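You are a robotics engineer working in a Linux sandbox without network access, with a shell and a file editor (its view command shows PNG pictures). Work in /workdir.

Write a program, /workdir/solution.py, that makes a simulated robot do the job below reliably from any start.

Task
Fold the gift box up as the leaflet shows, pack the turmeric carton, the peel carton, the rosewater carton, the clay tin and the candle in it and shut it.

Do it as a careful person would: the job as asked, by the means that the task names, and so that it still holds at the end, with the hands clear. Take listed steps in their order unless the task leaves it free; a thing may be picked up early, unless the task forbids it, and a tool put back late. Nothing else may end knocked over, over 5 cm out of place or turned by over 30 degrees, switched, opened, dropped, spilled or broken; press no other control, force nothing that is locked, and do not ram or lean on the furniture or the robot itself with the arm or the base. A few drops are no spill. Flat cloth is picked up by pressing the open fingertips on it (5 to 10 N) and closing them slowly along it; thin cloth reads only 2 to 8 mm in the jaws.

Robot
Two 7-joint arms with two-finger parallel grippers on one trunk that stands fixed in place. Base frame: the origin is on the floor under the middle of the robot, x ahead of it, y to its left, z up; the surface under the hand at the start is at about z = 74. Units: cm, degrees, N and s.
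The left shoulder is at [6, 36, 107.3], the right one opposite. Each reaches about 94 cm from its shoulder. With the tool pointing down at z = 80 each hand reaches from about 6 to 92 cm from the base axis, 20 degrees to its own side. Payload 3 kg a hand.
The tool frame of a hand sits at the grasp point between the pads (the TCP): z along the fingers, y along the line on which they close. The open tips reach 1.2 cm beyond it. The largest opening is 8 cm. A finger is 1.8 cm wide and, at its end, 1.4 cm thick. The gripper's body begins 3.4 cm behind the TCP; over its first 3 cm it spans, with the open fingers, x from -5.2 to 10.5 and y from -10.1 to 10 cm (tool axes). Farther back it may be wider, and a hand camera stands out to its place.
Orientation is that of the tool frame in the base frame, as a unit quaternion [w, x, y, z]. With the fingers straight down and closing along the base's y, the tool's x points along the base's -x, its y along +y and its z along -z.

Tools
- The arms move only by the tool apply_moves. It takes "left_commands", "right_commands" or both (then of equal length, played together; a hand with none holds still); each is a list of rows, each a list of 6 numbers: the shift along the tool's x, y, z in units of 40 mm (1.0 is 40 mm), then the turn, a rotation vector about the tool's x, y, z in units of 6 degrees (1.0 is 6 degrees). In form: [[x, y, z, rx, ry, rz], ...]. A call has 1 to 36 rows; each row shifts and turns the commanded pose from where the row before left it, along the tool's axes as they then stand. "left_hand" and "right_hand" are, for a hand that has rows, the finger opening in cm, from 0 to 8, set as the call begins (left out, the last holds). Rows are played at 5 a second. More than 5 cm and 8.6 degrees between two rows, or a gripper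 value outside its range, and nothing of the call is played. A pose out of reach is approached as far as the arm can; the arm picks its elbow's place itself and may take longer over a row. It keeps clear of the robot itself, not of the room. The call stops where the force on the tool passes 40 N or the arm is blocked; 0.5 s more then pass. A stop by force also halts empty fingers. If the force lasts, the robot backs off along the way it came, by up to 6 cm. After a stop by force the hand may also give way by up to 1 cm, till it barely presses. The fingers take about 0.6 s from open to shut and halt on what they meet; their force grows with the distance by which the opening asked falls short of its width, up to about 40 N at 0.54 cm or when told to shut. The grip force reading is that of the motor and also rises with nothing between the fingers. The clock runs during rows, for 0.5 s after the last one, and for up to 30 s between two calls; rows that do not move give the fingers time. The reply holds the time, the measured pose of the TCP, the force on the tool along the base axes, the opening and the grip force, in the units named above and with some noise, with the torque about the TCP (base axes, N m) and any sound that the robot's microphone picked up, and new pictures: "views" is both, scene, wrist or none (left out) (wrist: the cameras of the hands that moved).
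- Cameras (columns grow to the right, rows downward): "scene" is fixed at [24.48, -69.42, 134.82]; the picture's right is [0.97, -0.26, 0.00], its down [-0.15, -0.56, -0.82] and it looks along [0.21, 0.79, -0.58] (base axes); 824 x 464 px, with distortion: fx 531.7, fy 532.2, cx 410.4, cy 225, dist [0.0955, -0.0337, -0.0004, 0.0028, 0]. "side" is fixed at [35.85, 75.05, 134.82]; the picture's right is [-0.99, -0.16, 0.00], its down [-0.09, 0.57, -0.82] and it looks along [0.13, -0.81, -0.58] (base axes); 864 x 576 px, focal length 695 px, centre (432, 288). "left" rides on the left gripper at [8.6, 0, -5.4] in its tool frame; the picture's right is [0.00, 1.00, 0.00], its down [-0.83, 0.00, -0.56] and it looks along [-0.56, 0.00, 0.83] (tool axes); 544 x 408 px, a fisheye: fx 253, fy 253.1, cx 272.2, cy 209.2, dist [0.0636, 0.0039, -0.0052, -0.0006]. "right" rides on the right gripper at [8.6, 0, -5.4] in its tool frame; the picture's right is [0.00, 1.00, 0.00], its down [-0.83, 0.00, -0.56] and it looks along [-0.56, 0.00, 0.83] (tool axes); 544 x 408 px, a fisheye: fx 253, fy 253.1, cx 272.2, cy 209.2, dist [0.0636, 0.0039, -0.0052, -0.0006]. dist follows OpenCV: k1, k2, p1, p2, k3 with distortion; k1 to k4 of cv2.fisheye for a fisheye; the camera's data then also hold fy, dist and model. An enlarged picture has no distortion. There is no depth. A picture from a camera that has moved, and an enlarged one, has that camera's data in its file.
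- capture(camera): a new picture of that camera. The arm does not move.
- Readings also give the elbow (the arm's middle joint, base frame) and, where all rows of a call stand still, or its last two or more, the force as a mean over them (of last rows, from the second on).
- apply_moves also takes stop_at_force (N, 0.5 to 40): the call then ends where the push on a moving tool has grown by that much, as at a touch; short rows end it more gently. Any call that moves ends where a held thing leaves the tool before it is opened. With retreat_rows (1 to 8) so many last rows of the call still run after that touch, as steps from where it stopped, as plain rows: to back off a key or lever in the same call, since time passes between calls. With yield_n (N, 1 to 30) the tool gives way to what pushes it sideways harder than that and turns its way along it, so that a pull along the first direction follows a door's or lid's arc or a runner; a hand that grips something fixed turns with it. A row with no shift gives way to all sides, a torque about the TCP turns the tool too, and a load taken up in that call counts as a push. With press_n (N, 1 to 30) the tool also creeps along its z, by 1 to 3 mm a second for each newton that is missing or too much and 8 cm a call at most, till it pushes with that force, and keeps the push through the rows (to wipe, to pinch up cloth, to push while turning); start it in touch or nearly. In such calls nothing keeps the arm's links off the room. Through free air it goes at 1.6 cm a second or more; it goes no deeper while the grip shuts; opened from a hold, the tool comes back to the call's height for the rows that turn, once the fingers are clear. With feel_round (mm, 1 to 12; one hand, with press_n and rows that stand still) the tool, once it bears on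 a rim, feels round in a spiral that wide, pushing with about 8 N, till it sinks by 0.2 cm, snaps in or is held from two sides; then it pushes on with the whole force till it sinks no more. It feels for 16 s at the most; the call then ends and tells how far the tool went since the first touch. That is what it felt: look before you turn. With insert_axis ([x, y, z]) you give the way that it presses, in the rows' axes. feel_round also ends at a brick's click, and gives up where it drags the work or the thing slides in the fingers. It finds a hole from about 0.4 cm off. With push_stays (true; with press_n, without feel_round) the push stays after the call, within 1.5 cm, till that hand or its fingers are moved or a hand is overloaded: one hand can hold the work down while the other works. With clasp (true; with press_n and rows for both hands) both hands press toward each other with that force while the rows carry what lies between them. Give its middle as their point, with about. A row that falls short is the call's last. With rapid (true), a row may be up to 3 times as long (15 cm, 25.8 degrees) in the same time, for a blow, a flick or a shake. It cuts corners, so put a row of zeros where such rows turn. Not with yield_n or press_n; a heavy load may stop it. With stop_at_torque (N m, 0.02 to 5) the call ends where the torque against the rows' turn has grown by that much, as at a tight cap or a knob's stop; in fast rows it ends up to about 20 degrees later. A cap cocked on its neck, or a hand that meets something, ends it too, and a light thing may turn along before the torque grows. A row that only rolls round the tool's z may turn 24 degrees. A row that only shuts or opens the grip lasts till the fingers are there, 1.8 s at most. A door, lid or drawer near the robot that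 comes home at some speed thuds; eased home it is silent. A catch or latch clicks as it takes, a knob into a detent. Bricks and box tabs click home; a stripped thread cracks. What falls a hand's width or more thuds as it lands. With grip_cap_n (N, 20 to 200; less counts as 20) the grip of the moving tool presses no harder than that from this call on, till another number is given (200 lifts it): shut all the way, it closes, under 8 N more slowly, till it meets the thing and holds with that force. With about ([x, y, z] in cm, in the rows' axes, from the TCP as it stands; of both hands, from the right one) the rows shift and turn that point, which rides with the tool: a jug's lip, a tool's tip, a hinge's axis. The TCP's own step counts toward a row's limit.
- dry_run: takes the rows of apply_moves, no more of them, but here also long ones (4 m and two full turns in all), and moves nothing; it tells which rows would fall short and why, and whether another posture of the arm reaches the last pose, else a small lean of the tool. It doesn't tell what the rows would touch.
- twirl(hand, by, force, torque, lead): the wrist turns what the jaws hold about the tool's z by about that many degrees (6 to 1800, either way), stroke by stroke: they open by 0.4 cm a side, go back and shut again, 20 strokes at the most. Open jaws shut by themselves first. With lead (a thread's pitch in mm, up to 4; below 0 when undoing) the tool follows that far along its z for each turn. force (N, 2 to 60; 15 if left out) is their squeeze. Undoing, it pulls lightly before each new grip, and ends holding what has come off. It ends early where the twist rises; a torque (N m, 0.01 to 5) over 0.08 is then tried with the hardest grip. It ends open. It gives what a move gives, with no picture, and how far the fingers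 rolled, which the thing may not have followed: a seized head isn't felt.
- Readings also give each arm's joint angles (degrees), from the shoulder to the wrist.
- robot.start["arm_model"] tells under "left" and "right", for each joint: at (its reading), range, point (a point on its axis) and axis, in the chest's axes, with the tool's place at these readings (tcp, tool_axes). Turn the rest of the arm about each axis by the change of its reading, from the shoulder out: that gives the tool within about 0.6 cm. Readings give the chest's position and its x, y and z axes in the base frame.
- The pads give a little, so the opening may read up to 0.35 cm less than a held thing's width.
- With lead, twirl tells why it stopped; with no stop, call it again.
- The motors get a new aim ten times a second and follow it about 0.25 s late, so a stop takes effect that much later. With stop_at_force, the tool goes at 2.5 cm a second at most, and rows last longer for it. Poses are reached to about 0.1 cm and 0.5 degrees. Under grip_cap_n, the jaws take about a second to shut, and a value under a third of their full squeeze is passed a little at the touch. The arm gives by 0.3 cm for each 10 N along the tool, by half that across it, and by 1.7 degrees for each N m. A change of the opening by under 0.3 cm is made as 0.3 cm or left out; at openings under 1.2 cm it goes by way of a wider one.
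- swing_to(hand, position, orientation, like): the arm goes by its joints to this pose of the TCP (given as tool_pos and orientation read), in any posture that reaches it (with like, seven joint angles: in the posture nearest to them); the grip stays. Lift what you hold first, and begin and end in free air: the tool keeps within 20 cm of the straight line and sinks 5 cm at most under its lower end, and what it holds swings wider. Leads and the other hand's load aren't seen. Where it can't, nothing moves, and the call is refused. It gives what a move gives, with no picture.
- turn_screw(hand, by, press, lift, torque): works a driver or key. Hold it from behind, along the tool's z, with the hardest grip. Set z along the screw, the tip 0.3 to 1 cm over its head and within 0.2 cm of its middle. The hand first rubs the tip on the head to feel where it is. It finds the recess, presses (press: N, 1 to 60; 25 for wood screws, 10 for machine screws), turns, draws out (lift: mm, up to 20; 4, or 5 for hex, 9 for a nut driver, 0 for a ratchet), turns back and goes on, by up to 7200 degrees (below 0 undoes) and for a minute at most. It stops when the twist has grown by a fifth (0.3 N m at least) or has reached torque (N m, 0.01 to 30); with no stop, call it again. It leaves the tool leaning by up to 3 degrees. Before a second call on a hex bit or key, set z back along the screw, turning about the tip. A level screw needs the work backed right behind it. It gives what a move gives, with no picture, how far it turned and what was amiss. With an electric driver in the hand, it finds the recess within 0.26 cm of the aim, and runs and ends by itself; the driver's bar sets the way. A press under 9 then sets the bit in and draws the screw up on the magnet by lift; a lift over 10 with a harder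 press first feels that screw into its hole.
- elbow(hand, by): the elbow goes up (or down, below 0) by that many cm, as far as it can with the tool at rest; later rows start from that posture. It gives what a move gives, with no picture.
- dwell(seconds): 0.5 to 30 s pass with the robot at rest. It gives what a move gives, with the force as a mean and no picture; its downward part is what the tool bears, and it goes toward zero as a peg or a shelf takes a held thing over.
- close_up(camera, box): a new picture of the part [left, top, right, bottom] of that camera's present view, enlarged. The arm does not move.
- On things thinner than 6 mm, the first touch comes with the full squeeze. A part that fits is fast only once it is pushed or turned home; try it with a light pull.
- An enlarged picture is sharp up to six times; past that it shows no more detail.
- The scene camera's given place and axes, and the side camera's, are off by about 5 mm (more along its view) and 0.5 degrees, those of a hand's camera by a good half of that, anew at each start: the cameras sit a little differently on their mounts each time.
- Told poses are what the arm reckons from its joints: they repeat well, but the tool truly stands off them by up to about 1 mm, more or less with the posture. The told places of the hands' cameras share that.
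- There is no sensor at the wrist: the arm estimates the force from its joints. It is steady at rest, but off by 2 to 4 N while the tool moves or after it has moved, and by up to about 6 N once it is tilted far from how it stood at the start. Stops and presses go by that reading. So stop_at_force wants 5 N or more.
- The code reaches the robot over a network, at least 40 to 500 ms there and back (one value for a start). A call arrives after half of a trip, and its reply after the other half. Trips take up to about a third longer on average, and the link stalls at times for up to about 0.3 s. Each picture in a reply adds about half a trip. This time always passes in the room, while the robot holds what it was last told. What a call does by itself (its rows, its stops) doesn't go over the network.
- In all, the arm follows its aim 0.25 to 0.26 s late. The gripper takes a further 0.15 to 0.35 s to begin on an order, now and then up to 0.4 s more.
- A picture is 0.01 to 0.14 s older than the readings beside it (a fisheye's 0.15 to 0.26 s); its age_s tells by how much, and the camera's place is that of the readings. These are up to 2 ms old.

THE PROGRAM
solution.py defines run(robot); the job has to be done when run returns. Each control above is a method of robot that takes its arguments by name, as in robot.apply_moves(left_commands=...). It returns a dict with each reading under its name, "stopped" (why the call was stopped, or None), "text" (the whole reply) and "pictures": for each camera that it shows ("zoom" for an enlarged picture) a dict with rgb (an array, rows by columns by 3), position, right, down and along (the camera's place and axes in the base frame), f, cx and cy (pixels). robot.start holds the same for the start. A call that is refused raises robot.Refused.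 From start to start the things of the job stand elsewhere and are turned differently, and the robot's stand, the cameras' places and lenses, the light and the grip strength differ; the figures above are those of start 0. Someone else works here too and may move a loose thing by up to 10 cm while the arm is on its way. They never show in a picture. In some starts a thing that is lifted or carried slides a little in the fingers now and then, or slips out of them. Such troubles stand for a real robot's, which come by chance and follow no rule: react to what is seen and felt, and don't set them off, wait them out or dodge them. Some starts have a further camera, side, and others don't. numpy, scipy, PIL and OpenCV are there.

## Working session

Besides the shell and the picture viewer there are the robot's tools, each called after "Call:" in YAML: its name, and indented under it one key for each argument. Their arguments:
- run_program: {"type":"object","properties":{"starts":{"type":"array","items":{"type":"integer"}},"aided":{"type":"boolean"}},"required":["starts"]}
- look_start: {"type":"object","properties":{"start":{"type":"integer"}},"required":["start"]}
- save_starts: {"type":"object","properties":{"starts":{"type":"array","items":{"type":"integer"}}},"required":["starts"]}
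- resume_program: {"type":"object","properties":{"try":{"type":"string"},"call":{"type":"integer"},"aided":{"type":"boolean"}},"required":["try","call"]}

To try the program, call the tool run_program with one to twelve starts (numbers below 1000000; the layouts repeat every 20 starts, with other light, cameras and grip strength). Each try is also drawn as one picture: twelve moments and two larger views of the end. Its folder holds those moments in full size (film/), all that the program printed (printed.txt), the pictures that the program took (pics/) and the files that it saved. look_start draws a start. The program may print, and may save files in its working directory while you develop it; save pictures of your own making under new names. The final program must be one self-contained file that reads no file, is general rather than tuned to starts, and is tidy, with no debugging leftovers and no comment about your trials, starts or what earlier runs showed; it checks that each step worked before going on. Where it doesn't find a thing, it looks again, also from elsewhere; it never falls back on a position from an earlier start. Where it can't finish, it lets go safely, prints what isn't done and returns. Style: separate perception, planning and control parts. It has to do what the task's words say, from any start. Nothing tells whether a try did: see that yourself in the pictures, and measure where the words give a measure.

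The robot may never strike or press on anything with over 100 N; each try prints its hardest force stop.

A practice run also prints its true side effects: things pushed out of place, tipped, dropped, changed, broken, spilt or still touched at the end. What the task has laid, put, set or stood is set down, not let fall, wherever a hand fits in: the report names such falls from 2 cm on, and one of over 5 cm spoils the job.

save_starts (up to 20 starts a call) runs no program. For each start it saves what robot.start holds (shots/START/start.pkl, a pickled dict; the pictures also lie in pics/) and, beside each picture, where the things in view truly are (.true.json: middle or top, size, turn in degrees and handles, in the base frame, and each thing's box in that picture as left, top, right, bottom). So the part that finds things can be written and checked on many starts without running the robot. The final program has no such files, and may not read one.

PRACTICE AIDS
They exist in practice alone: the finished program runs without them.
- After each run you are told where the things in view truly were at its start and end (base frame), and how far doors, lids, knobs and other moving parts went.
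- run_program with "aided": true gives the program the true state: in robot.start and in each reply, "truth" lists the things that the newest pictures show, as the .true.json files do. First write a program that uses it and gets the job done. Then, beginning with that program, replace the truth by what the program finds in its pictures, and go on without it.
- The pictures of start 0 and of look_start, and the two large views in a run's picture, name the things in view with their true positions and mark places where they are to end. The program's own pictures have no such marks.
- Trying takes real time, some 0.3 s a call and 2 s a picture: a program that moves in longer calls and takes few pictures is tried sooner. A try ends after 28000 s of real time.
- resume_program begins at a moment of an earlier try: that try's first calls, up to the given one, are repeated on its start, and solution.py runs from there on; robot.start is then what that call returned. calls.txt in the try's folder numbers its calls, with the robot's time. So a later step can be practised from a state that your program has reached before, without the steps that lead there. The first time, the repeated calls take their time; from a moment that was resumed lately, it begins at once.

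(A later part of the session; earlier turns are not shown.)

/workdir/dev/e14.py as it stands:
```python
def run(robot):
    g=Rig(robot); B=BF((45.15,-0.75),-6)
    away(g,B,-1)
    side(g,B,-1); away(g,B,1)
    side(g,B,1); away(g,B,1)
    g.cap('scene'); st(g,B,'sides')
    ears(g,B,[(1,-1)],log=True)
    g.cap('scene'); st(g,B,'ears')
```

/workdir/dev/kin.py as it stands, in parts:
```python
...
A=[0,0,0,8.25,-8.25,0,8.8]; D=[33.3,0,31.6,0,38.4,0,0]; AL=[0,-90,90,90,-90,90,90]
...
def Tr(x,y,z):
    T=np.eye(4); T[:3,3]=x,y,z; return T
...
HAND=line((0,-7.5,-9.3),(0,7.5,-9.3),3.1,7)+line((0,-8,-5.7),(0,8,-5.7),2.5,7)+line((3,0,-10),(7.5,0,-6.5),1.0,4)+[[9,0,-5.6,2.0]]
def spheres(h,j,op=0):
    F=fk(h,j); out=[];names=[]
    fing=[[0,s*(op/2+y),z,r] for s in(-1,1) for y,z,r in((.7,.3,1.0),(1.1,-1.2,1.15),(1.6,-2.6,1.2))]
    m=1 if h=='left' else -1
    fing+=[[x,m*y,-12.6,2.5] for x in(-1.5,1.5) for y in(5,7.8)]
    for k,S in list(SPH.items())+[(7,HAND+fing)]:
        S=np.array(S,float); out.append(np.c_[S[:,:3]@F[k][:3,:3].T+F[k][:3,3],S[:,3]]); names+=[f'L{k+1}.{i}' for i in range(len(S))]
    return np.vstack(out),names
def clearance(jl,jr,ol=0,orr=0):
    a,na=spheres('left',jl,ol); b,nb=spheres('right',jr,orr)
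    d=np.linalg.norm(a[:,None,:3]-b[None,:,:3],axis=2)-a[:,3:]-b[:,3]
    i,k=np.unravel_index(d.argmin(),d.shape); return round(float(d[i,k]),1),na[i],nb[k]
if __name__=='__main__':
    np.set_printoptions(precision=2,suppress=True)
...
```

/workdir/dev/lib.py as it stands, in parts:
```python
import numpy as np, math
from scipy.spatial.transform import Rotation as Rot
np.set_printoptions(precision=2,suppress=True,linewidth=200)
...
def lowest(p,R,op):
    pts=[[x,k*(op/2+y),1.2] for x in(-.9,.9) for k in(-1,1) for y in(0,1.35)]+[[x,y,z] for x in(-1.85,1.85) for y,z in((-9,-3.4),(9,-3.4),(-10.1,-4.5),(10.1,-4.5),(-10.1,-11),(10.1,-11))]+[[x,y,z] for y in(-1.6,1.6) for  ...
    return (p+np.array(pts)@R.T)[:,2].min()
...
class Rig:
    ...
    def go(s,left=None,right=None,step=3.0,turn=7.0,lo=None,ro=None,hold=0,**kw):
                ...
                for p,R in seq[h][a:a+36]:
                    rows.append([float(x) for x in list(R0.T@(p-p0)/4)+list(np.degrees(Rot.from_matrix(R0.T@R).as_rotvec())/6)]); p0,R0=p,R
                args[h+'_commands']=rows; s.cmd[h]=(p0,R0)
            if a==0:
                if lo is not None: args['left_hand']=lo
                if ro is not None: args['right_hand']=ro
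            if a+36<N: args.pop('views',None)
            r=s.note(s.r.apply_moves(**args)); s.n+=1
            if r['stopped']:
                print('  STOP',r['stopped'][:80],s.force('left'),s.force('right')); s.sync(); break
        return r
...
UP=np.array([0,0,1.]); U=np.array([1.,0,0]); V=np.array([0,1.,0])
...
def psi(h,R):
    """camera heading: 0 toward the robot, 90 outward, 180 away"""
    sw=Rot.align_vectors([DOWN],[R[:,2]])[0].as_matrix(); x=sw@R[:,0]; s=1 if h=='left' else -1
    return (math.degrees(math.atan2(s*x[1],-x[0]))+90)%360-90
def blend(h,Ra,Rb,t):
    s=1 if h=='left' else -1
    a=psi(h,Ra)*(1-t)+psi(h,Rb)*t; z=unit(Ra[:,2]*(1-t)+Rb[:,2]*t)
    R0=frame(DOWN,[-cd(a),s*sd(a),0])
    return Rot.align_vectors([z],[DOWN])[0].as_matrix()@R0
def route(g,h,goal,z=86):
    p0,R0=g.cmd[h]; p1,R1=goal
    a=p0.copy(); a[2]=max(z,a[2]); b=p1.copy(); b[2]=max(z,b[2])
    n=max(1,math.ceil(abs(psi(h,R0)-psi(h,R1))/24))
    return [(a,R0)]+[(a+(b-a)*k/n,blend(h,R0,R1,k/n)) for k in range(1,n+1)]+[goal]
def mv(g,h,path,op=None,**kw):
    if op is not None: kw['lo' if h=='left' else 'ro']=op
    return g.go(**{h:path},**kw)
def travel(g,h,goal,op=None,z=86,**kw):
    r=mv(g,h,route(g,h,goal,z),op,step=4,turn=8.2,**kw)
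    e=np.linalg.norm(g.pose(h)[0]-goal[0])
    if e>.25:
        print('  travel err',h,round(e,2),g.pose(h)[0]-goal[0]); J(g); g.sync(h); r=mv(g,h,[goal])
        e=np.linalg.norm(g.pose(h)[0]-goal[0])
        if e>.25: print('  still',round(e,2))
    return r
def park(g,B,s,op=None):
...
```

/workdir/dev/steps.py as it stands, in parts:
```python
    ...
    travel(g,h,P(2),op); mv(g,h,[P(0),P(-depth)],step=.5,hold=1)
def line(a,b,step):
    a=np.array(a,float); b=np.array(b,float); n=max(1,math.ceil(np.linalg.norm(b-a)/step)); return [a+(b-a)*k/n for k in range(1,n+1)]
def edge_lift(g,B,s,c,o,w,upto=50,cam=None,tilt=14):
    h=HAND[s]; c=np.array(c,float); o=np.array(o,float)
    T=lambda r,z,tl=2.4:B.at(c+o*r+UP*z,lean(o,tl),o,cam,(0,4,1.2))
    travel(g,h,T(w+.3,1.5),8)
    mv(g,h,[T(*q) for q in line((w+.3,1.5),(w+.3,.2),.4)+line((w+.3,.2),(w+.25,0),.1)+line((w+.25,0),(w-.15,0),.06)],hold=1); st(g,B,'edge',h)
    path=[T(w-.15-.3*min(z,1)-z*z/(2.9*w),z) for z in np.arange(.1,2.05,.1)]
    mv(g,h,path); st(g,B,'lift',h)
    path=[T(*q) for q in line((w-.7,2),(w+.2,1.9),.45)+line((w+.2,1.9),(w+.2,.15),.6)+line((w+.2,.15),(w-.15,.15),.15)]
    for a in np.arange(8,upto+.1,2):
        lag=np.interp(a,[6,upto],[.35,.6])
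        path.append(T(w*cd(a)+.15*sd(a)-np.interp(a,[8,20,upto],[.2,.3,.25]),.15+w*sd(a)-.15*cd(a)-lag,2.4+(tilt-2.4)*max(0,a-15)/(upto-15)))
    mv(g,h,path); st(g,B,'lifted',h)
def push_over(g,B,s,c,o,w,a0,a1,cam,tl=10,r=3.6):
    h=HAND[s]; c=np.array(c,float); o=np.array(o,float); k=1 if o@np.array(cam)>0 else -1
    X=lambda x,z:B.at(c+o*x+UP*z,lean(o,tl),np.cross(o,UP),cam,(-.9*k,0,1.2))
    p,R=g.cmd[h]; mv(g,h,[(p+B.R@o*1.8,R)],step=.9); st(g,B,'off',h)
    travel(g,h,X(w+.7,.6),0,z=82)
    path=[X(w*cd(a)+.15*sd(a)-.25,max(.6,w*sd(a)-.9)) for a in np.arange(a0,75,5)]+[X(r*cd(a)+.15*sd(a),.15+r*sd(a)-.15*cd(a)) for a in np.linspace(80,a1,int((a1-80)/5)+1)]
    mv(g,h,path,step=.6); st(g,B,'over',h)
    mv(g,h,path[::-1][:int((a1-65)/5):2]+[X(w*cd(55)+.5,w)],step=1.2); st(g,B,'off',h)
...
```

```bash
cd /workdir && python3 - <<'EOF'
s=open('dev/kin.py').read()
s=s.replace("def spheres(h,j,op=0):\n","def spheres(h,j,op=0):\n    if h=='left':\n        a,n=spheres('right',j,op); a[:,1]*=-1; return a,n\n")
s=s.replace("    i,k=np.unravel_index(d.argmin(),d.shape); return","    H=lambda ns:[n[1] in '78' for n in ns]; d[np.ix_(H(na),H(nb))]+=20\n    i,k=np.unravel_index(d.argmin(),d.shape); return")
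s=s[:s.index("if __name__")]
open('dev/kin.py','w').write(s)
k=s.replace('import numpy as np, math\n','').replace('A=[','DA=[').replace('Tr(A[i]','Tr(DA[i]').replace('def line(','def sline(').replace(':line(',':sline(').replace('+line(','+sline(').replace('=line(','=sline(').replace('HAND','HSPH')
open('dev/kin_in.py','w').write('import numpy as np, math\n'+k)
s=open('dev/lib.py').read()
s=s.replace("            if r['stopped']:\n                print('  STOP',r","            c=clearance(r['left_joint angles'],r['right_joint angles'])\n            if c[0]<3: print('  LINK',c,s.n)\n            if r['stopped']:\n                print('  STOP',r")
a=s.index('def route('); b=s.index('def mv(')
s=s[:a]+'''def route(g,h,goal,z=83,out=None):
    p0,R0=g.cmd[h]; p1,R1=goal
    o=np.zeros(3) if out is None else np.asarray(out,float)
    a=p0.copy(); a[2]=max(z,a[2]); b=p1+o; b[2]=max(z,b[2])
    n=max(1,math.ceil(abs(psi(h,R0)-psi(h,R1))/24))
    path=[(a,R0)]+[(a+(b-a)*k/n,blend(h,R0,R1,k/n)) for k in range(1,n+1)]
    low=p1+UP*max(0,77-lowest(p1,R1,8))
    if out is not None: path+=[(low+o,R1)]
    path+=[(low,R1)]; m=math.ceil((low-p1)[2]/.7)
    return path+[(low+(p1-low)*k/m,R1) for k in range(1,m+1)]
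'''+s[b:]
s=s.replace("def travel(g,h,goal,op=None,z=86,**kw):\n    r=mv(g,h,route(g,h,goal,z),op","def travel(g,h,goal,op=None,z=83,out=None,**kw):\n    r=mv(g,h,route(g,h,goal,z,out),op")
s=s.replace("        if e>.25: print('  still',round(e,2))\n","        assert e<.25,('still',e)\n")
open('dev/lib.py','w').write(s)
s=open('dev/steps.py').read()
s=s.replace("travel(g,h,T(w+.3,1.5),8)","travel(g,h,T(w+.3,1.5),8,out=B.R@V*s*6)")
s=s.replace("travel(g,h,X(w+.7,.6),0,z=82)","travel(g,h,X(w+.7,.6),0,z=79)")
s=s.replace("mv(g,h,[(p+B.R@o*1.8,R)],step=.9)","mv(g,h,[(p+B.R@o*1.8,R),(p+B.R@o*4,R)],step=.9)")
open('dev/steps.py','w').write(s)
EOF
cat > mk.sh <<'EOF'
#!/bin/bash
cd /workdir; cat dev/kin_in.py dev/lib.py dev/steps.py "$@" > solution.py; python3 -m py_compile solution.py
EOF
./mk.sh dev/e14.py
```

```text
(no output)
```

Call:
run_program:
  starts: [3]
  aided: true

```text
start 3: the program ran to its end; ended at 118 s after 35 calls; force stops 0; side effects: none; picture: runs/024_start3/film.png
truly, at the start (base frame, cm): gift box middle [45.1, -0.8, 74.1], turned -96.0 degrees; turmeric carton middle [51.7, 15.2, 74.9], turned -16.0 degrees; gift box inside top [45.3, -0.8, 74.3], turned -96.0 degrees; peel carton middle [40.9, 24.1, 74.9], turned 159.0 degrees; rosewater carton middle [50.3, 22.2, 74.9], turned 11.0 degrees; clay tin middle [43.6, -24.2, 74.8], turned 99.0 degrees; candle middle [56.2, -21.9, 74.8], turned -135.0 degrees; gift box left side middle [46.2, 9.8, 74.1], turned to -0.0 degrees (shut 90.0, open 0.0); gift box left front ear middle [36.3, 10.7, 74.1], turned to -0.0 degrees (shut 90.0, open 0.0); gift box left back ear middle [55.9, 8.8, 74.1], turned to 0.0 degrees (shut 90.0, open 0.0); gift box right back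 ear middle [53.8, -12.2, 74.1], turned to 0.0 degrees (shut 90.0, open 0.0); gift box right side middle [44.1, -11.3, 74.1], turned to -0.0 degrees (shut 90.0, open 0.0); gift box right lid wing middle [63.5, -12.2, 74.1], turned to 0.0 degrees (shut 90.0, open 0.0); gift box right front ear middle [34.2, -10.3, 74.1], turned to -0.0 degrees (shut 90.0, open 0.0); gift box left lid wing middle [65.4, 6.8, 74.1], turned to 0.0 degrees (shut 90.0, open 0.0); gift box front wall middle [35.4, 0.2, 74.1], turned to -0.0 degrees (shut 90.0, open 0.0)
truly, at the end (base frame, cm): gift box middle [49.2, -3.9, 74.2], turned -91.0 degrees; turmeric carton middle [51.7, 15.2, 74.9], turned -16.0 degrees; gift box inside top [49.4, -3.9, 74.3], turned -91.0 degrees; peel carton middle [40.9, 24.1, 74.9], turned 159.0 degrees; rosewater carton middle [50.3, 22.2, 74.9], turned 11.0 degrees; clay tin middle [43.6, -24.2, 74.8], turned 99.0 degrees; candle middle [56.2, -21.9, 74.8], turned -135.0 degrees; gift box right front ear middle [39.1, -12.7, 76.4], turned to -0.9 degrees (shut 90.0, open 0.0); gift box right side middle [49.1, -12.9, 76.4], turned to 69.9 degrees (shut 90.0, open 0.0); gift box left side middle [49.4, 5.0, 76.5], turned to 71.1 degrees (shut 90.0, open 0.0); gift box left front ear middle [39.9, 3.7, 77.0], turned to 33.7 degrees (shut 90.0, open 0.0); gift box right back ear middle [58.8, -13.1, 76.4], turned to -0.9 degrees (shut 90.0, open 0.0); gift box front wall middle [39.4, -3.7, 74.2], turned to -0.6 degrees (shut 90.0, open 0.0); gift box left back ear middle [59.2, 4.9, 76.4], turned to -1.4 degrees (shut 90.0, open 0.0); gift box wall top middle [36.7, -3.6, 74.2], turned to 1.0 degrees (shut 90.0, open 0.0); gift box inner wall middle [34.0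, -3.6, 74.2], turned to 1.1 degrees (shut 90.0, open 0.0)
truly, parts that move: gift box left side turns from 90 (shut) to 0 (open) degrees: -0 at the start, -0 to 138.2 on the way, 71.1 at the end; gift box left front ear turns from 90 (shut) to 0 (open) degrees: -0 at the start, -6.1 to 65.9 on the way, 33.7 at the end; gift box left back ear turns from 90 (shut) to 0 (open) degrees: 0 at the start, -6 to 0 on the way, -1.4 at the end; gift box right back ear turns from 90 (shut) to 0 (open) degrees: 0 at the start, -5 to 0 on the way, -0.9 at the end; gift box right side turns from 90 (shut) to 0 (open) degrees: -0 at the start, -0 to 137.7 on the way, 69.9 at the end; gift box right lid wing turns from 90 (shut) to 0 (open) degrees: 0 at the start, 0 to 0.1 on the way, 0.1 at the end; gift box right front ear turns from 90 (shut) to 0 (open) degrees: -0 at the start, -5 to -0 on the way, -0.9 at the end; gift box left lid wing turns from 90 (shut) to 0 (open) degrees: 0 at the start, 0 to 0.1 on the way, 0.1 at the end
43 4.26) e(0.01 -0.16 0.13)1 F(-1.5 -5.3 4.1) o7.99 | rs=48 | box(0.1 0.1 0.1) y-1 t0 
[8 29s] off: R t(-5.35 -11.16 4.18) e(-0.05 0.09 0.04)0 F(0.6 0.7 1.1) o7.99 | rs=20 | box(0.1 0.1 0.1) y-1 t0 
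[10 40s] over: R t(-2.64 -6.40 2.57) e(0.01 -0.14 0.29)0 F(1.8 -6.6 8.6) o0.0 | rbe=-5 rfe=-5 rs=138 | box(0.1 0.1 0.1) y-1 t0 
[11 42s] off: R t(-2.68 -12.28 4.75) e(-0.03 0.04 0.05)0 F(1.1 -0.5 1.7) o0.0 | rbe=-1 rfe=-1 rs=71 | box(0.1 0.1 0.1) y-1 t0 
[14 49s] hold: R t(-0.02 -4.53 0.53) e(-0.03 0.08 1.03)1 F(-3.0 -4.7 27.7) o0.0 | rbe=-1 rfe=-1 rs=71 | box(0.0 0.1 0.1) y-1 t0 
[16 58s] edge: L t(-5.36 9.09 0.21) e(-0.06 0.23 0.04)0 F(-0.0 9.7 4.6) o7.99 | rbe=-1 rfe=-1 rs=71 | box(0.1 0.2 0.1) y-1 t0 
[17 62s] lift: L t(-5.49 8.62 2.09) e(-0.19 0.34 -0.08)0 F(0.2 11.3 -0.5) o7.99 | ls=23 rbe=-1 rfe=-1 rs=71 | box(0.0 0.1 0.1) y0 t0 
[18 69s] lifted: L t(-5.37 7.45 4.22) e(-0.07 0.19 0.09)1 F(-1.1 8.0 1.2) o7.99 | ls=49 rbe=-1 rfe=-1 rs=71 | box(0.0 0.1 0.1) y0 t0 
[19 71s] off: L t(-5.36 11.17 4.26) e(-0.06 -0.08 0.12)0 F(0.2 -1.2 0.2) o7.95 | ls=20 rbe=-1 rfe=-1 rs=71 | box(0.0 0.1 0.1) y0 t0 
[21 82s] over: L t(-2.71 6.42 2.56) e(-0.06 0.16 0.28)0 F(-3.3 7.6 5.2) o0.0 | lbe=-6 lfe=-6 ls=138 rbe=-1 rfe=-1 rs=71 | box(0.0 0.1 0.1) y0 t0 
[22 85s] off: L t(-2.72 12.37 4.69) e(-0.07 0.05 -0.01)0 F(-0.6 0.0 -1.4) o0.0 | lbe=-1 lfe=-1 ls=71 rbe=-1 rfe=-1 rs=71 | box(0.0 0.1 0.1) y0 t0 
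[24 86s] sides: | lbe=-1 ls=71 rbe=-1 rfe=-1 rs=71 | box(0.1 0.1 0.1) y0 t0 
[26 93s] hold: R t(11.07 -3.91 0.42) e(0.06 0.09 0.87)1 F(-1.5 -3.5 20.3) o0.0 | lbe=-1 lfe=-1 ls=71 rbe=-1 rs=71 | box(0.1 0.2 0.2) y0 t0 
[28 100s] ear0: L t(-10.84 11.39 2.63) e(-0.08 -0.01 0.13)0 F(-1.4 3.7 -0.8) o5.96 | fw=-1 lbe=-1 lfe=19 ls=98 rbe=-1 | box(0.1 0.2 0.2) y0 t0 
[29 103s] ear3: L t(-8.68 8.44 2.61) e(-0.81 0.04 0.11)2 F(-21.0 6.9 8.9) o5.92 | bw=2 fw=-13 lbe=-2 lfe=25 ls=118 lid=1 rbe=-1 rs=70 wt=6 | box(2.0 -1.1 0.6) y3 t3 
[30 105s] ear6: L t(-4.87 8.08 2.58) e(-0.11 -0.06 0.08)0 F(-2.5 0.4 0.9) o5.99 | fw=-1 lbe=-1 lfe=66 ls=92 rbe=-1 rs=70 wt=1 | box(4.5 -2.1 0.2) y2 t0 
[31 110s] pinch: L t(-4.77 8.11 2.60) e(-0.00 -0.03 0.10)0 F(-1.5 0.5 0.6) o0.57 | lbe=-1 lfe=43 ls=80 rbe=-1 rs=70 wt=1 | box(4.4 -2.0 0.1) y2 t0 
  LINK (2.6, 'L8.6', 'L5.9') 32
[32 114s] up: L t(-4.86 8.10 7.55) e(-0.10 -0.04 0.05)0 F(-0.4 -0.0 0.4) o5.96 | lbe=-1 lfe=34 ls=71 rbe=-1 rs=70 | box(4.6 -2.7 0.2) y5 t0 
[35 118s] ears: | iw=1 lbe=-1 lfe=34 ls=71 rbe=-1 rfe=-1 rs=70 wt=1 | box(4.4 -2.7 0.2) y5 t0
```

```bash
cd /workdir; ls; ls dev; cat mk.sh; cat dev/lib.py; cat dev/steps.py
```

```text
__pycache__
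dev
mk.sh
mont.py
pics
rect0.py
runs
shots
solution.py
start0
v
c1.py
c2.py
c3.py
c4.py
c5.py
clearD.pkl
e1.py
e10.py
e11.py
e12.py
e13.py
e14.py
e15.py
e16.py
e17.py
e18.py
e2.py
e3.py
e4.py
e5.py
e6.py
e7.py
e8.py
e9.py
handview.py
kin.py
kin_in.py
lib.py
steps.py
#!/bin/bash
cd /workdir; cat dev/kin_in.py dev/lib.py dev/steps.py "$@" > solution.py; python3 -m py_compile solution.py
import numpy as np, math
from scipy.spatial.transform import Rotation as Rot
np.set_printoptions(precision=2,suppress=True,linewidth=200)
def unit(v):
    v=np.asarray(v,float); return v/np.linalg.norm(v)
def rot(axis,deg): return Rot.from_rotvec(unit(axis)*math.radians(deg)).as_matrix()
def q2R(q): return Rot.from_quat([q[1],q[2],q[3],q[0]]).as_matrix()
def R2q(R):
    x,y,z,w=Rot.from_matrix(R).as_quat(); return [w,x,y,z]
def frame(z,x):
    z=unit(z); x=np.asarray(x,float); x=unit(x-z*(x@z)); return np.column_stack([x,np.cross(z,x),z])
DOWN=np.array([0,0,-1.])
def lowest(p,R,op):
    pts=[[x,k*(op/2+y),1.2] for x in(-.9,.9) for k in(-1,1) for y in(0,1.35)]+[[x,y,z] for x in(-1.85,1.85) for y,z in((-9,-3.4),(9,-3.4),(-10.1,-4.5),(10.1,-4.5),(-10.1,-11),(10.1,-11))]+[[x,y,z] for y in(-1.6,1.6) for x,z in((-5.2,-4.6),(-5.2,-8.2),(9.7,-5),(11,-7))]
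    return (p+np.array(pts)@R.T)[:,2].min()
def hboxes(h,op):
    m=1 if h=='left' else -1
    return np.array([[-1.9,1.9,-10.1,10.1,-8,-3.4],[-2.6,2.6,-10.1,10.1,-11.5,-8],[-5.2,-1.9,-1.6,1.6,-8.2,-4.6],[7.6,11,-1.3,1.3,-8.4,-5],[2,8,-.5,.5,-9.8,-6.8],
      [-1,1,op/2,op/2+1.4,-.6,1.2],[-1,1,-op/2-1.4,-op/2,-.6,1.2],[-1.1,1.1,op/2,op/2+2.6,-3.4,-.6],[-1.1,1.1,-op/2-2.6,-op/2,-3.4,-.6],
      [-4.2,4.2,min(0,9.2*m),max(0,9.2*m),-15,-11],[-4,4,-4,4,-19,-10]])
_HP={}
def hpoints(h,op):
    k=(h,round(op))
    if k not in _HP:
        out=[]
        for b in hboxes(*k):
            ax=[np.linspace(b[2*i],b[2*i+1],max(2,int((b[2*i+1]-b[2*i])/1.2)+1)) for i in range(3)]
            G=np.stack(np.meshgrid(*ax),-1).reshape(-1,3); e=(np.isclose(G,b[::2])|np.isclose(G,b[1::2])).sum(1); out.append(G[e>=2])
        _HP[k]=np.vstack(out)
    return _HP[k]
def hgap(pl,ol,pr,orr):
    if np.linalg.norm(pl[0]-pr[0])>38: return 9
    best=9
    for (h,a,oa),(k,b,ob) in((('left',pl,ol),('right',pr,orr)),(('right',pr,orr),('left',pl,ol))):
        P=(a[0]+hpoints(h,oa)@a[1].T-b[0])@b[1]; Bx=hboxes(k,ob)
        d=np.maximum(np.maximum(Bx[None,:,::2]-P[:,None],P[:,None]-Bx[None,:,1::2]),0)
        best=min(best,np.sqrt((d*d).sum(-1)).min())
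    return best
class Rig:
    def __init__(s,robot):
        s.r=robot; s.last=robot.start; s.truth={}
        s.cmd={h:s.pose(h) for h in('left','right')}
        s.note(robot.start); s.n=0
    def note(s,r):
        if 'left_tool_pos' in r: s.last=r
        for t in r.get('truth',[]) or []: s.truth[t['name'].replace('gift box ','')]=t
        s.fresh=[t['name'].replace('gift box ','') for t in r.get('truth',[]) or []]
        return r
    def pose(s,h): return np.array(s.last[h+'_tool_pos'],float),q2R(s.last[h+'_orientation'])
    def force(s,h): return np.array(s.last[h+'_wrist_force'],float)
    def sync(s,*hs):
        for h in hs or('left','right'): s.cmd[h]=s.pose(h)
    def go(s,left=None,right=None,step=3.0,turn=7.0,lo=None,ro=None,hold=0,**kw):
        """left/right: lists of (p,R) waypoints, equal length"""
        paths={h:w for h,w in(('left',left),('right',right)) if w is not None}
        if lo is not None and 'left' not in paths: paths['left']=[s.cmd['left']]*max([len(w) for w in paths.values()]+[1])
        if ro is not None and 'right' not in paths: paths['right']=[s.cmd['right']]*max([len(w) for w in paths.values()]+[1])
        n=max(len(w) for w in paths.values())
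        paths={h:list(w)+[w[-1]]*(n-len(w)) for h,w in paths.items()}
        cur={h:s.cmd[h] for h in paths}; seq={h:[] for h in paths}
        for k in range(n):
            m=1
            for h in paths:
                p,R=paths[h][k]; p0,R0=cur[h]
                m=max(m,math.ceil(np.linalg.norm(p-p0)/step-1e-6),math.ceil(math.degrees(Rot.from_matrix(R0.T@R).magnitude())/turn-1e-6))
            for h in paths:
                p,R=paths[h][k]; p0,R0=cur[h]; rv=Rot.from_matrix(R0.T@R).as_rotvec()
                for i in range(1,m+1): seq[h].append((p0+(p-p0)*i/m,R0@Rot.from_rotvec(rv*i/m).as_matrix()))
                cur[h]=(p,R)
        for h in paths: seq[h]+=[cur[h]]*hold
        N=len(next(iter(seq.values())))
        for h in paths:
            op={'left':lo,'right':ro}[h]; op=s.last[h+'_opening'] if op is None else op
            prev=s.cmd[h]
            for p,R in seq[h]:
                z=lowest(p,R,op)-74
                assert z>-1.1,('through table',h,z)
                assert z>1 or lowest(*prev,op)-74-z<.85,('fast near table',h,z)
                prev=(p,R)
        ops={h:max(s.last[h+'_opening'],o or 0) for h,o in(('left',lo),('right',ro))}
        gp=min((hgap(seq['left'][i] if 'left' in seq else s.cmd['left'],ops['left'],seq['right'][i] if 'right' in seq else s.cmd['right'],ops['right']),i) for i in list(range(0,N,2))+[N-1])
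        if gp[0]<1.5: print(f'  GAP {gp[0]:.1f} row {gp[1]}/{N} call {s.n+1}')
        assert gp[0]>.2
        for a in range(0,N,36):
            args=dict(kw)
            for h in paths:
                rows=[];p0,R0=s.cmd[h]
                for p,R in seq[h][a:a+36]:
                    rows.append([float(x) for x in list(R0.T@(p-p0)/4)+list(np.degrees(Rot.from_matrix(R0.T@R).as_rotvec())/6)]); p0,R0=p,R
                args[h+'_commands']=rows; s.cmd[h]=(p0,R0)
            if a==0:
                if lo is not None: args['left_hand']=lo
                if ro is not None: args['right_hand']=ro
            if a+36<N: args.pop('views',None)
            r=s.note(s.r.apply_moves(**args)); s.n+=1
            c=clearance(r['left_joint angles'],r['right_joint angles'])
            if c[0]<3: print('  LINK',c,s.n)
            if r['stopped']:
                print('  STOP',r['stopped'][:80],s.force('left'),s.force('right')); s.sync(); break
        return r
    def swing(s,h,p,R,**kw):
        r=s.note(s.r.swing_to(hand=h,position=[float(x) for x in p],orientation=[float(x) for x in R2q(R)],**kw)); s.cmd[h]=(np.array(p,float),R); s.n+=1
        if r['stopped']: print('  STOP swing',r['stopped']); s.sync(h)
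        return r
    def cap(s,c): s.n+=1; return s.note(s.r.capture(camera=c))['pictures'][c]
    def zoom(s,c,P,half):
        cam=s.r.start['pictures'][c] if c in s.r.start.get('pictures',{}) else s.cap(c)
        d=np.array(P)-cam['position']; z=d@cam['along']
        x=cam['cx']+cam['f']*(d@cam['right'])/z; y=cam['cy']+cam['f']*(d@cam['down'])/z; w=cam['f']*half/z
        H,W=cam['rgb'].shape[:2]; hh=w*H/W
        s.n+=1
        return s.note(s.r.close_up(camera=c,box=[int(max(0,x-w)),int(max(0,y-hh)),int(min(W,x+w)),int(min(H,y+hh))]))
class Box:
    def __init__(s,c,deg):
        s.o=np.array([c[0],c[1],74.0]); s.deg=deg; s.R=rot([0,0,1],deg)
    def P(s,*p): return s.o+s.R@np.array(p if len(p)==3 else p[0],float)
    def inv(s,p): return s.R.T@(np.array(p)-s.o)
    def tip(s,p,z=(0,0,-1),x=(0,1,0),off=(0,0,1.2)):
        """pose with the tool point `off` at box point p"""
        R=s.R@frame(z,x); return s.P(p)-R@np.array(off,float),R
def true_box(g):
    t=g.truth['gift box']; c=np.array(t['centre'][:2]); deg=t['yaw']+90
    return Box(c,deg)
def rep(g,B,tag,hands=('left','right')):
    out=f"[{g.n} {g.last['time_s']:.0f}s] {tag}:"
    for h in hands:
        p,R=g.pose(h); out+=f" {h[0].upper()} tip{B.inv(p+R[:,2]*1.2)} err{B.R.T@(p-g.cmd[h][0])} F{B.R.T@g.force(h)} o{g.last[h+'_opening']}"
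    ab=lambda n:''.join(w[0] for w in n.split()) if ' ' in n else n
    s=' '.join(f"{ab(n)}={g.truth[n]['now']:.0f}" for n in sorted(g.fresh) if 'now' in g.truth[n] and abs(g.truth[n]['now'])>0.4)
    if 'gift box' in g.fresh: t=g.truth['gift box']; s+=f" | box {B.inv(t['centre'])} yaw{t['yaw']+90-B.deg:.0f} tilt{t['tilt']}"
    snd=[l for l in g.last['text'].split('\n') if not l.startswith(('time_s','left_','right_','chest','left joints','right joints','stopped in'))]
    print(out,'||',s,snd if snd else '')
def sd(a): return math.sin(math.radians(a))
def cd(a): return math.cos(math.radians(a))
def J(g): print('    J',g.last['left_joint angles'],g.last['right_joint angles'])

# ---------------------------------------------------------------- box frame with v toward the robot's left
HAND={1:'left',-1:'right'}
UP=np.array([0,0,1.]); U=np.array([1.,0,0]); V=np.array([0,1.,0])
class BF:
    def __init__(s,c,deg,z=74.0):
        s.o=np.array([c[0],c[1],z]); s.deg=deg; s.m=1 if cd(deg)>0 else -1
        s.R=rot([0,0,1],deg)@np.diag([1,s.m,1])
    def P(s,p): return s.o+s.R@np.array(p,float)
    def inv(s,p): return s.R.T@(np.array(p)-s.o)
    def at(s,p,z,y,cam,off=(0,0,1.2)):
        """tool point off (along camera side, along y, along z) at box point p"""
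        z=unit(z); y=np.asarray(y,float); y=unit(y-z*(y@z)); x=np.cross(y,z)
        if x@np.asarray(cam,float)<0: x=-x
        t=np.asarray(p,float)-off[0]*x-off[1]*y-off[2]*z
        return s.P(t),frame(s.R@z,s.R@x)
def lean(d,deg):
    """tool axis pointing down with the wrist leaning toward d"""
    return -UP*cd(deg)-unit(d)*sd(deg)
def tbox(g):
    t=g.truth['gift box']; return BF(t['centre'],t['yaw']+90)
def psi(h,R):
    """camera heading: 0 toward the robot, 90 outward, 180 away"""
    sw=Rot.align_vectors([DOWN],[R[:,2]])[0].as_matrix(); x=sw@R[:,0]; s=1 if h=='left' else -1
    return (math.degrees(math.atan2(s*x[1],-x[0]))+90)%360-90
def blend(h,Ra,Rb,t):
    s=1 if h=='left' else -1
    a=psi(h,Ra)*(1-t)+psi(h,Rb)*t; z=unit(Ra[:,2]*(1-t)+Rb[:,2]*t)
    R0=frame(DOWN,[-cd(a),s*sd(a),0])
    return Rot.align_vectors([z],[DOWN])[0].as_matrix()@R0
def route(g,h,goal,z=83,out=None):
    p0,R0=g.cmd[h]; p1,R1=goal
    o=np.zeros(3) if out is None else np.asarray(out,float)
    a=p0.copy(); a[2]=max(z,a[2]); b=p1+o; b[2]=max(z,b[2])
    n=max(1,math.ceil(abs(psi(h,R0)-psi(h,R1))/24))
    path=[(a,R0)]+[(a+(b-a)*k/n,blend(h,R0,R1,k/n)) for k in range(1,n+1)]
    low=p1+UP*max(0,77-lowest(p1,R1,8))
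    if out is not None: path+=[(low+o,R1)]
    path+=[(low,R1)]; m=math.ceil((low-p1)[2]/.7)
    return path+[(low+(p1-low)*k/m,R1) for k in range(1,m+1)]
def mv(g,h,path,op=None,**kw):
    if op is not None: kw['lo' if h=='left' else 'ro']=op
    return g.go(**{h:path},**kw)
def travel(g,h,goal,op=None,z=83,out=None,**kw):
    r=mv(g,h,route(g,h,goal,z,out),op,step=4,turn=8.2,**kw)
    e=np.linalg.norm(g.pose(h)[0]-goal[0])
    if e>.25:
        print('  travel err',h,round(e,2),g.pose(h)[0]-goal[0]); J(g); g.sync(h); r=mv(g,h,[goal])
        e=np.linalg.norm(g.pose(h)[0]-goal[0])
        assert e<.25,('still',e)
    return r
def park(g,B,s,op=None):
    h=HAND[s]; p,R=g.cmd[h]; q=B.inv(p)
    travel(g,h,(B.P((q[0]*.5,s*24,14)),R),op)
def st(g,B,tag,*hs):
    out=f"[{g.n} {g.last['time_s']:.0f}s] {tag}:"
    f=lambda a,n=1:'('+' '.join(f'{x:.{n}f}' for x in a)+')'
    for h in hs:
        p,R=g.pose(h); e=B.R.T@(p-g.cmd[h][0]); ea=math.degrees(Rot.from_matrix(R.T@g.cmd[h][1]).magnitude())
        out+=f" {h[0].upper()} t{f(B.inv(p+R[:,2]*1.2),2)} e{f(e,2)}{ea:.0f} F{f(B.R.T@g.force(h))} o{g.last[h+'_opening']}"
    ab=lambda n:''.join(w[0] for w in n.split()) if ' ' in n else n
    out+=' | '+' '.join(f"{ab(n)}={g.truth[n]['now']:.0f}" for n in sorted(g.fresh) if 'now' in g.truth[n] and abs(g.truth[n]['now'])>0.6)
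    if 'gift box' in g.fresh: t=g.truth['gift box']; out+=f" | box{f(B.inv(t['centre']))} y{(t['yaw']+90-B.deg+180)%360-180:.0f} t{t['tilt']}"
    snd=[l for l in g.last['text'].split('\n') if not l.startswith(('time_s','left_','right_','chest','left joints','right joints','stopped in','pictures')) and l.strip()]
    print(out,snd if snd else '')

def dry(g,h,path):
    rows=[];p0,R0=g.cmd[h]
    for p,R in path:
        rows.append([float(x) for x in list(R0.T@(p-p0)/4)+list(np.degrees(Rot.from_matrix(R0.T@R).as_rotvec())/6)]); p0,R0=p,R
    return g.r.dry_run(**{h+'_commands':rows})

def hold(g,B,s,p,z,y,cam,op=0,off=(0,0,1.2),depth=.8):
    h=HAND[s]; P=lambda d:B.at((p[0],p[1],.35+d),z,y,cam,off)
    travel(g,h,P(2),op); mv(g,h,[P(0),P(-depth)],step=.5,hold=1)
def line(a,b,step):
    a=np.array(a,float); b=np.array(b,float); n=max(1,math.ceil(np.linalg.norm(b-a)/step)); return [a+(b-a)*k/n for k in range(1,n+1)]
def edge_lift(g,B,s,c,o,w,upto=50,cam=None,tilt=14):
    h=HAND[s]; c=np.array(c,float); o=np.array(o,float)
    T=lambda r,z,tl=2.4:B.at(c+o*r+UP*z,lean(o,tl),o,cam,(0,4,1.2))
    travel(g,h,T(w+.3,1.5),8,out=B.R@V*s*6)
    mv(g,h,[T(*q) for q in line((w+.3,1.5),(w+.3,.2),.4)+line((w+.3,.2),(w+.25,0),.1)+line((w+.25,0),(w-.15,0),.06)],hold=1); st(g,B,'edge',h)
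    path=[T(w-.15-.3*min(z,1)-z*z/(2.9*w),z) for z in np.arange(.1,2.05,.1)]
    mv(g,h,path); st(g,B,'lift',h)
    path=[T(*q) for q in line((w-.7,2),(w+.2,1.9),.45)+line((w+.2,1.9),(w+.2,.15),.6)+line((w+.2,.15),(w-.15,.15),.15)]
    for a in np.arange(8,upto+.1,2):
        lag=np.interp(a,[6,upto],[.35,.6])
        path.append(T(w*cd(a)+.15*sd(a)-np.interp(a,[8,20,upto],[.2,.3,.25]),.15+w*sd(a)-.15*cd(a)-lag,2.4+(tilt-2.4)*max(0,a-15)/(upto-15)))
    mv(g,h,path); st(g,B,'lifted',h)
def push_over(g,B,s,c,o,w,a0,a1,cam,tl=10,r=3.6):
    h=HAND[s]; c=np.array(c,float); o=np.array(o,float); k=1 if o@np.array(cam)>0 else -1
    X=lambda x,z:B.at(c+o*x+UP*z,lean(o,tl),np.cross(o,UP),cam,(-.9*k,0,1.2))
    p,R=g.cmd[h]; mv(g,h,[(p+B.R@o*1.8,R),(p+B.R@o*4,R)],step=.9); st(g,B,'off',h)
    travel(g,h,X(w+.7,.6),0,z=79)
    path=[X(w*cd(a)+.15*sd(a)-.25,max(.6,w*sd(a)-.9)) for a in np.arange(a0,75,5)]+[X(r*cd(a)+.15*sd(a),.15+r*sd(a)-.15*cd(a)) for a in np.linspace(80,a1,int((a1-80)/5)+1)]
    mv(g,h,path,step=.6); st(g,B,'over',h)
    mv(g,h,path[::-1][:int((a1-65)/5):2]+[X(w*cd(55)+.5,w)],step=1.2); st(g,B,'off',h)
def side(g,B,s,up=-5.3):
    up*=B.m
    hold(g,B,-s,(0,-s*4.6),lean(-s*V,15),U,-s*V,depth=.85); st(g,B,'hold',HAND[-s])
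    edge_lift(g,B,s,(up,s*8.15,0),s*V,4.85,cam=-B.m*U)
    push_over(g,B,s,(up*.5,s*8.15,0),s*V,4.85,20,143,s*V)
def away(g,B,s,op=None,u=0):
    h=HAND[s]; p,R=g.cmd[h]; a=p.copy(); a[2]=max(a[2],86); b=B.P((u,s*19,12)); b[0]=max(b[0],42)
    mv(g,h,[(a,R),(b,R)],op,step=4)
def ear(g,B,s,e,shut=0.6,log=False):
    """e=-1 front, +1 back"""
    h=HAND[s]
    E=lambda x,v:B.at((e*(7.06+x),s*v,2.5),-UP,-s*V,-B.m*U,(0,3,1.2))
    travel(g,h,E(4.0,12.8),6)
    path=[E(4.0,11),E(4.0,9.8),E(3.7,8.4),E(3.0,7.0),E(2.0,5.9),E(.8,5.4),E(-.5,5.2),E(-1.4,5.15),E(-2.3,5.15)]
    if log:
        for i in range(0,9,3): mv(g,h,path[i:i+3],step=.5); st(g,B,f'ear{i}',h)
    else: mv(g,h,path,step=.8); st(g,B,'ear',h)
    mv(g,h,[path[-1]],shut,hold=6,grip_cap_n=20); st(g,B,'pinch',h)
    p,R=path[-1]; mv(g,h,[(p,R)]*5+[(p+UP*5,R)],6,step=1.2); st(g,B,'up',h)
def ears(g,B,seq,log=False):
    for s,e in seq:
        hold(g,B,-s,(-e*11,-s*4),lean(-e*U,8),V,-B.m*U); st(g,B,'hold',HAND[-s])
        ear(g,B,s,e,log=log); away(g,B,s); away(g,B,-s)
```

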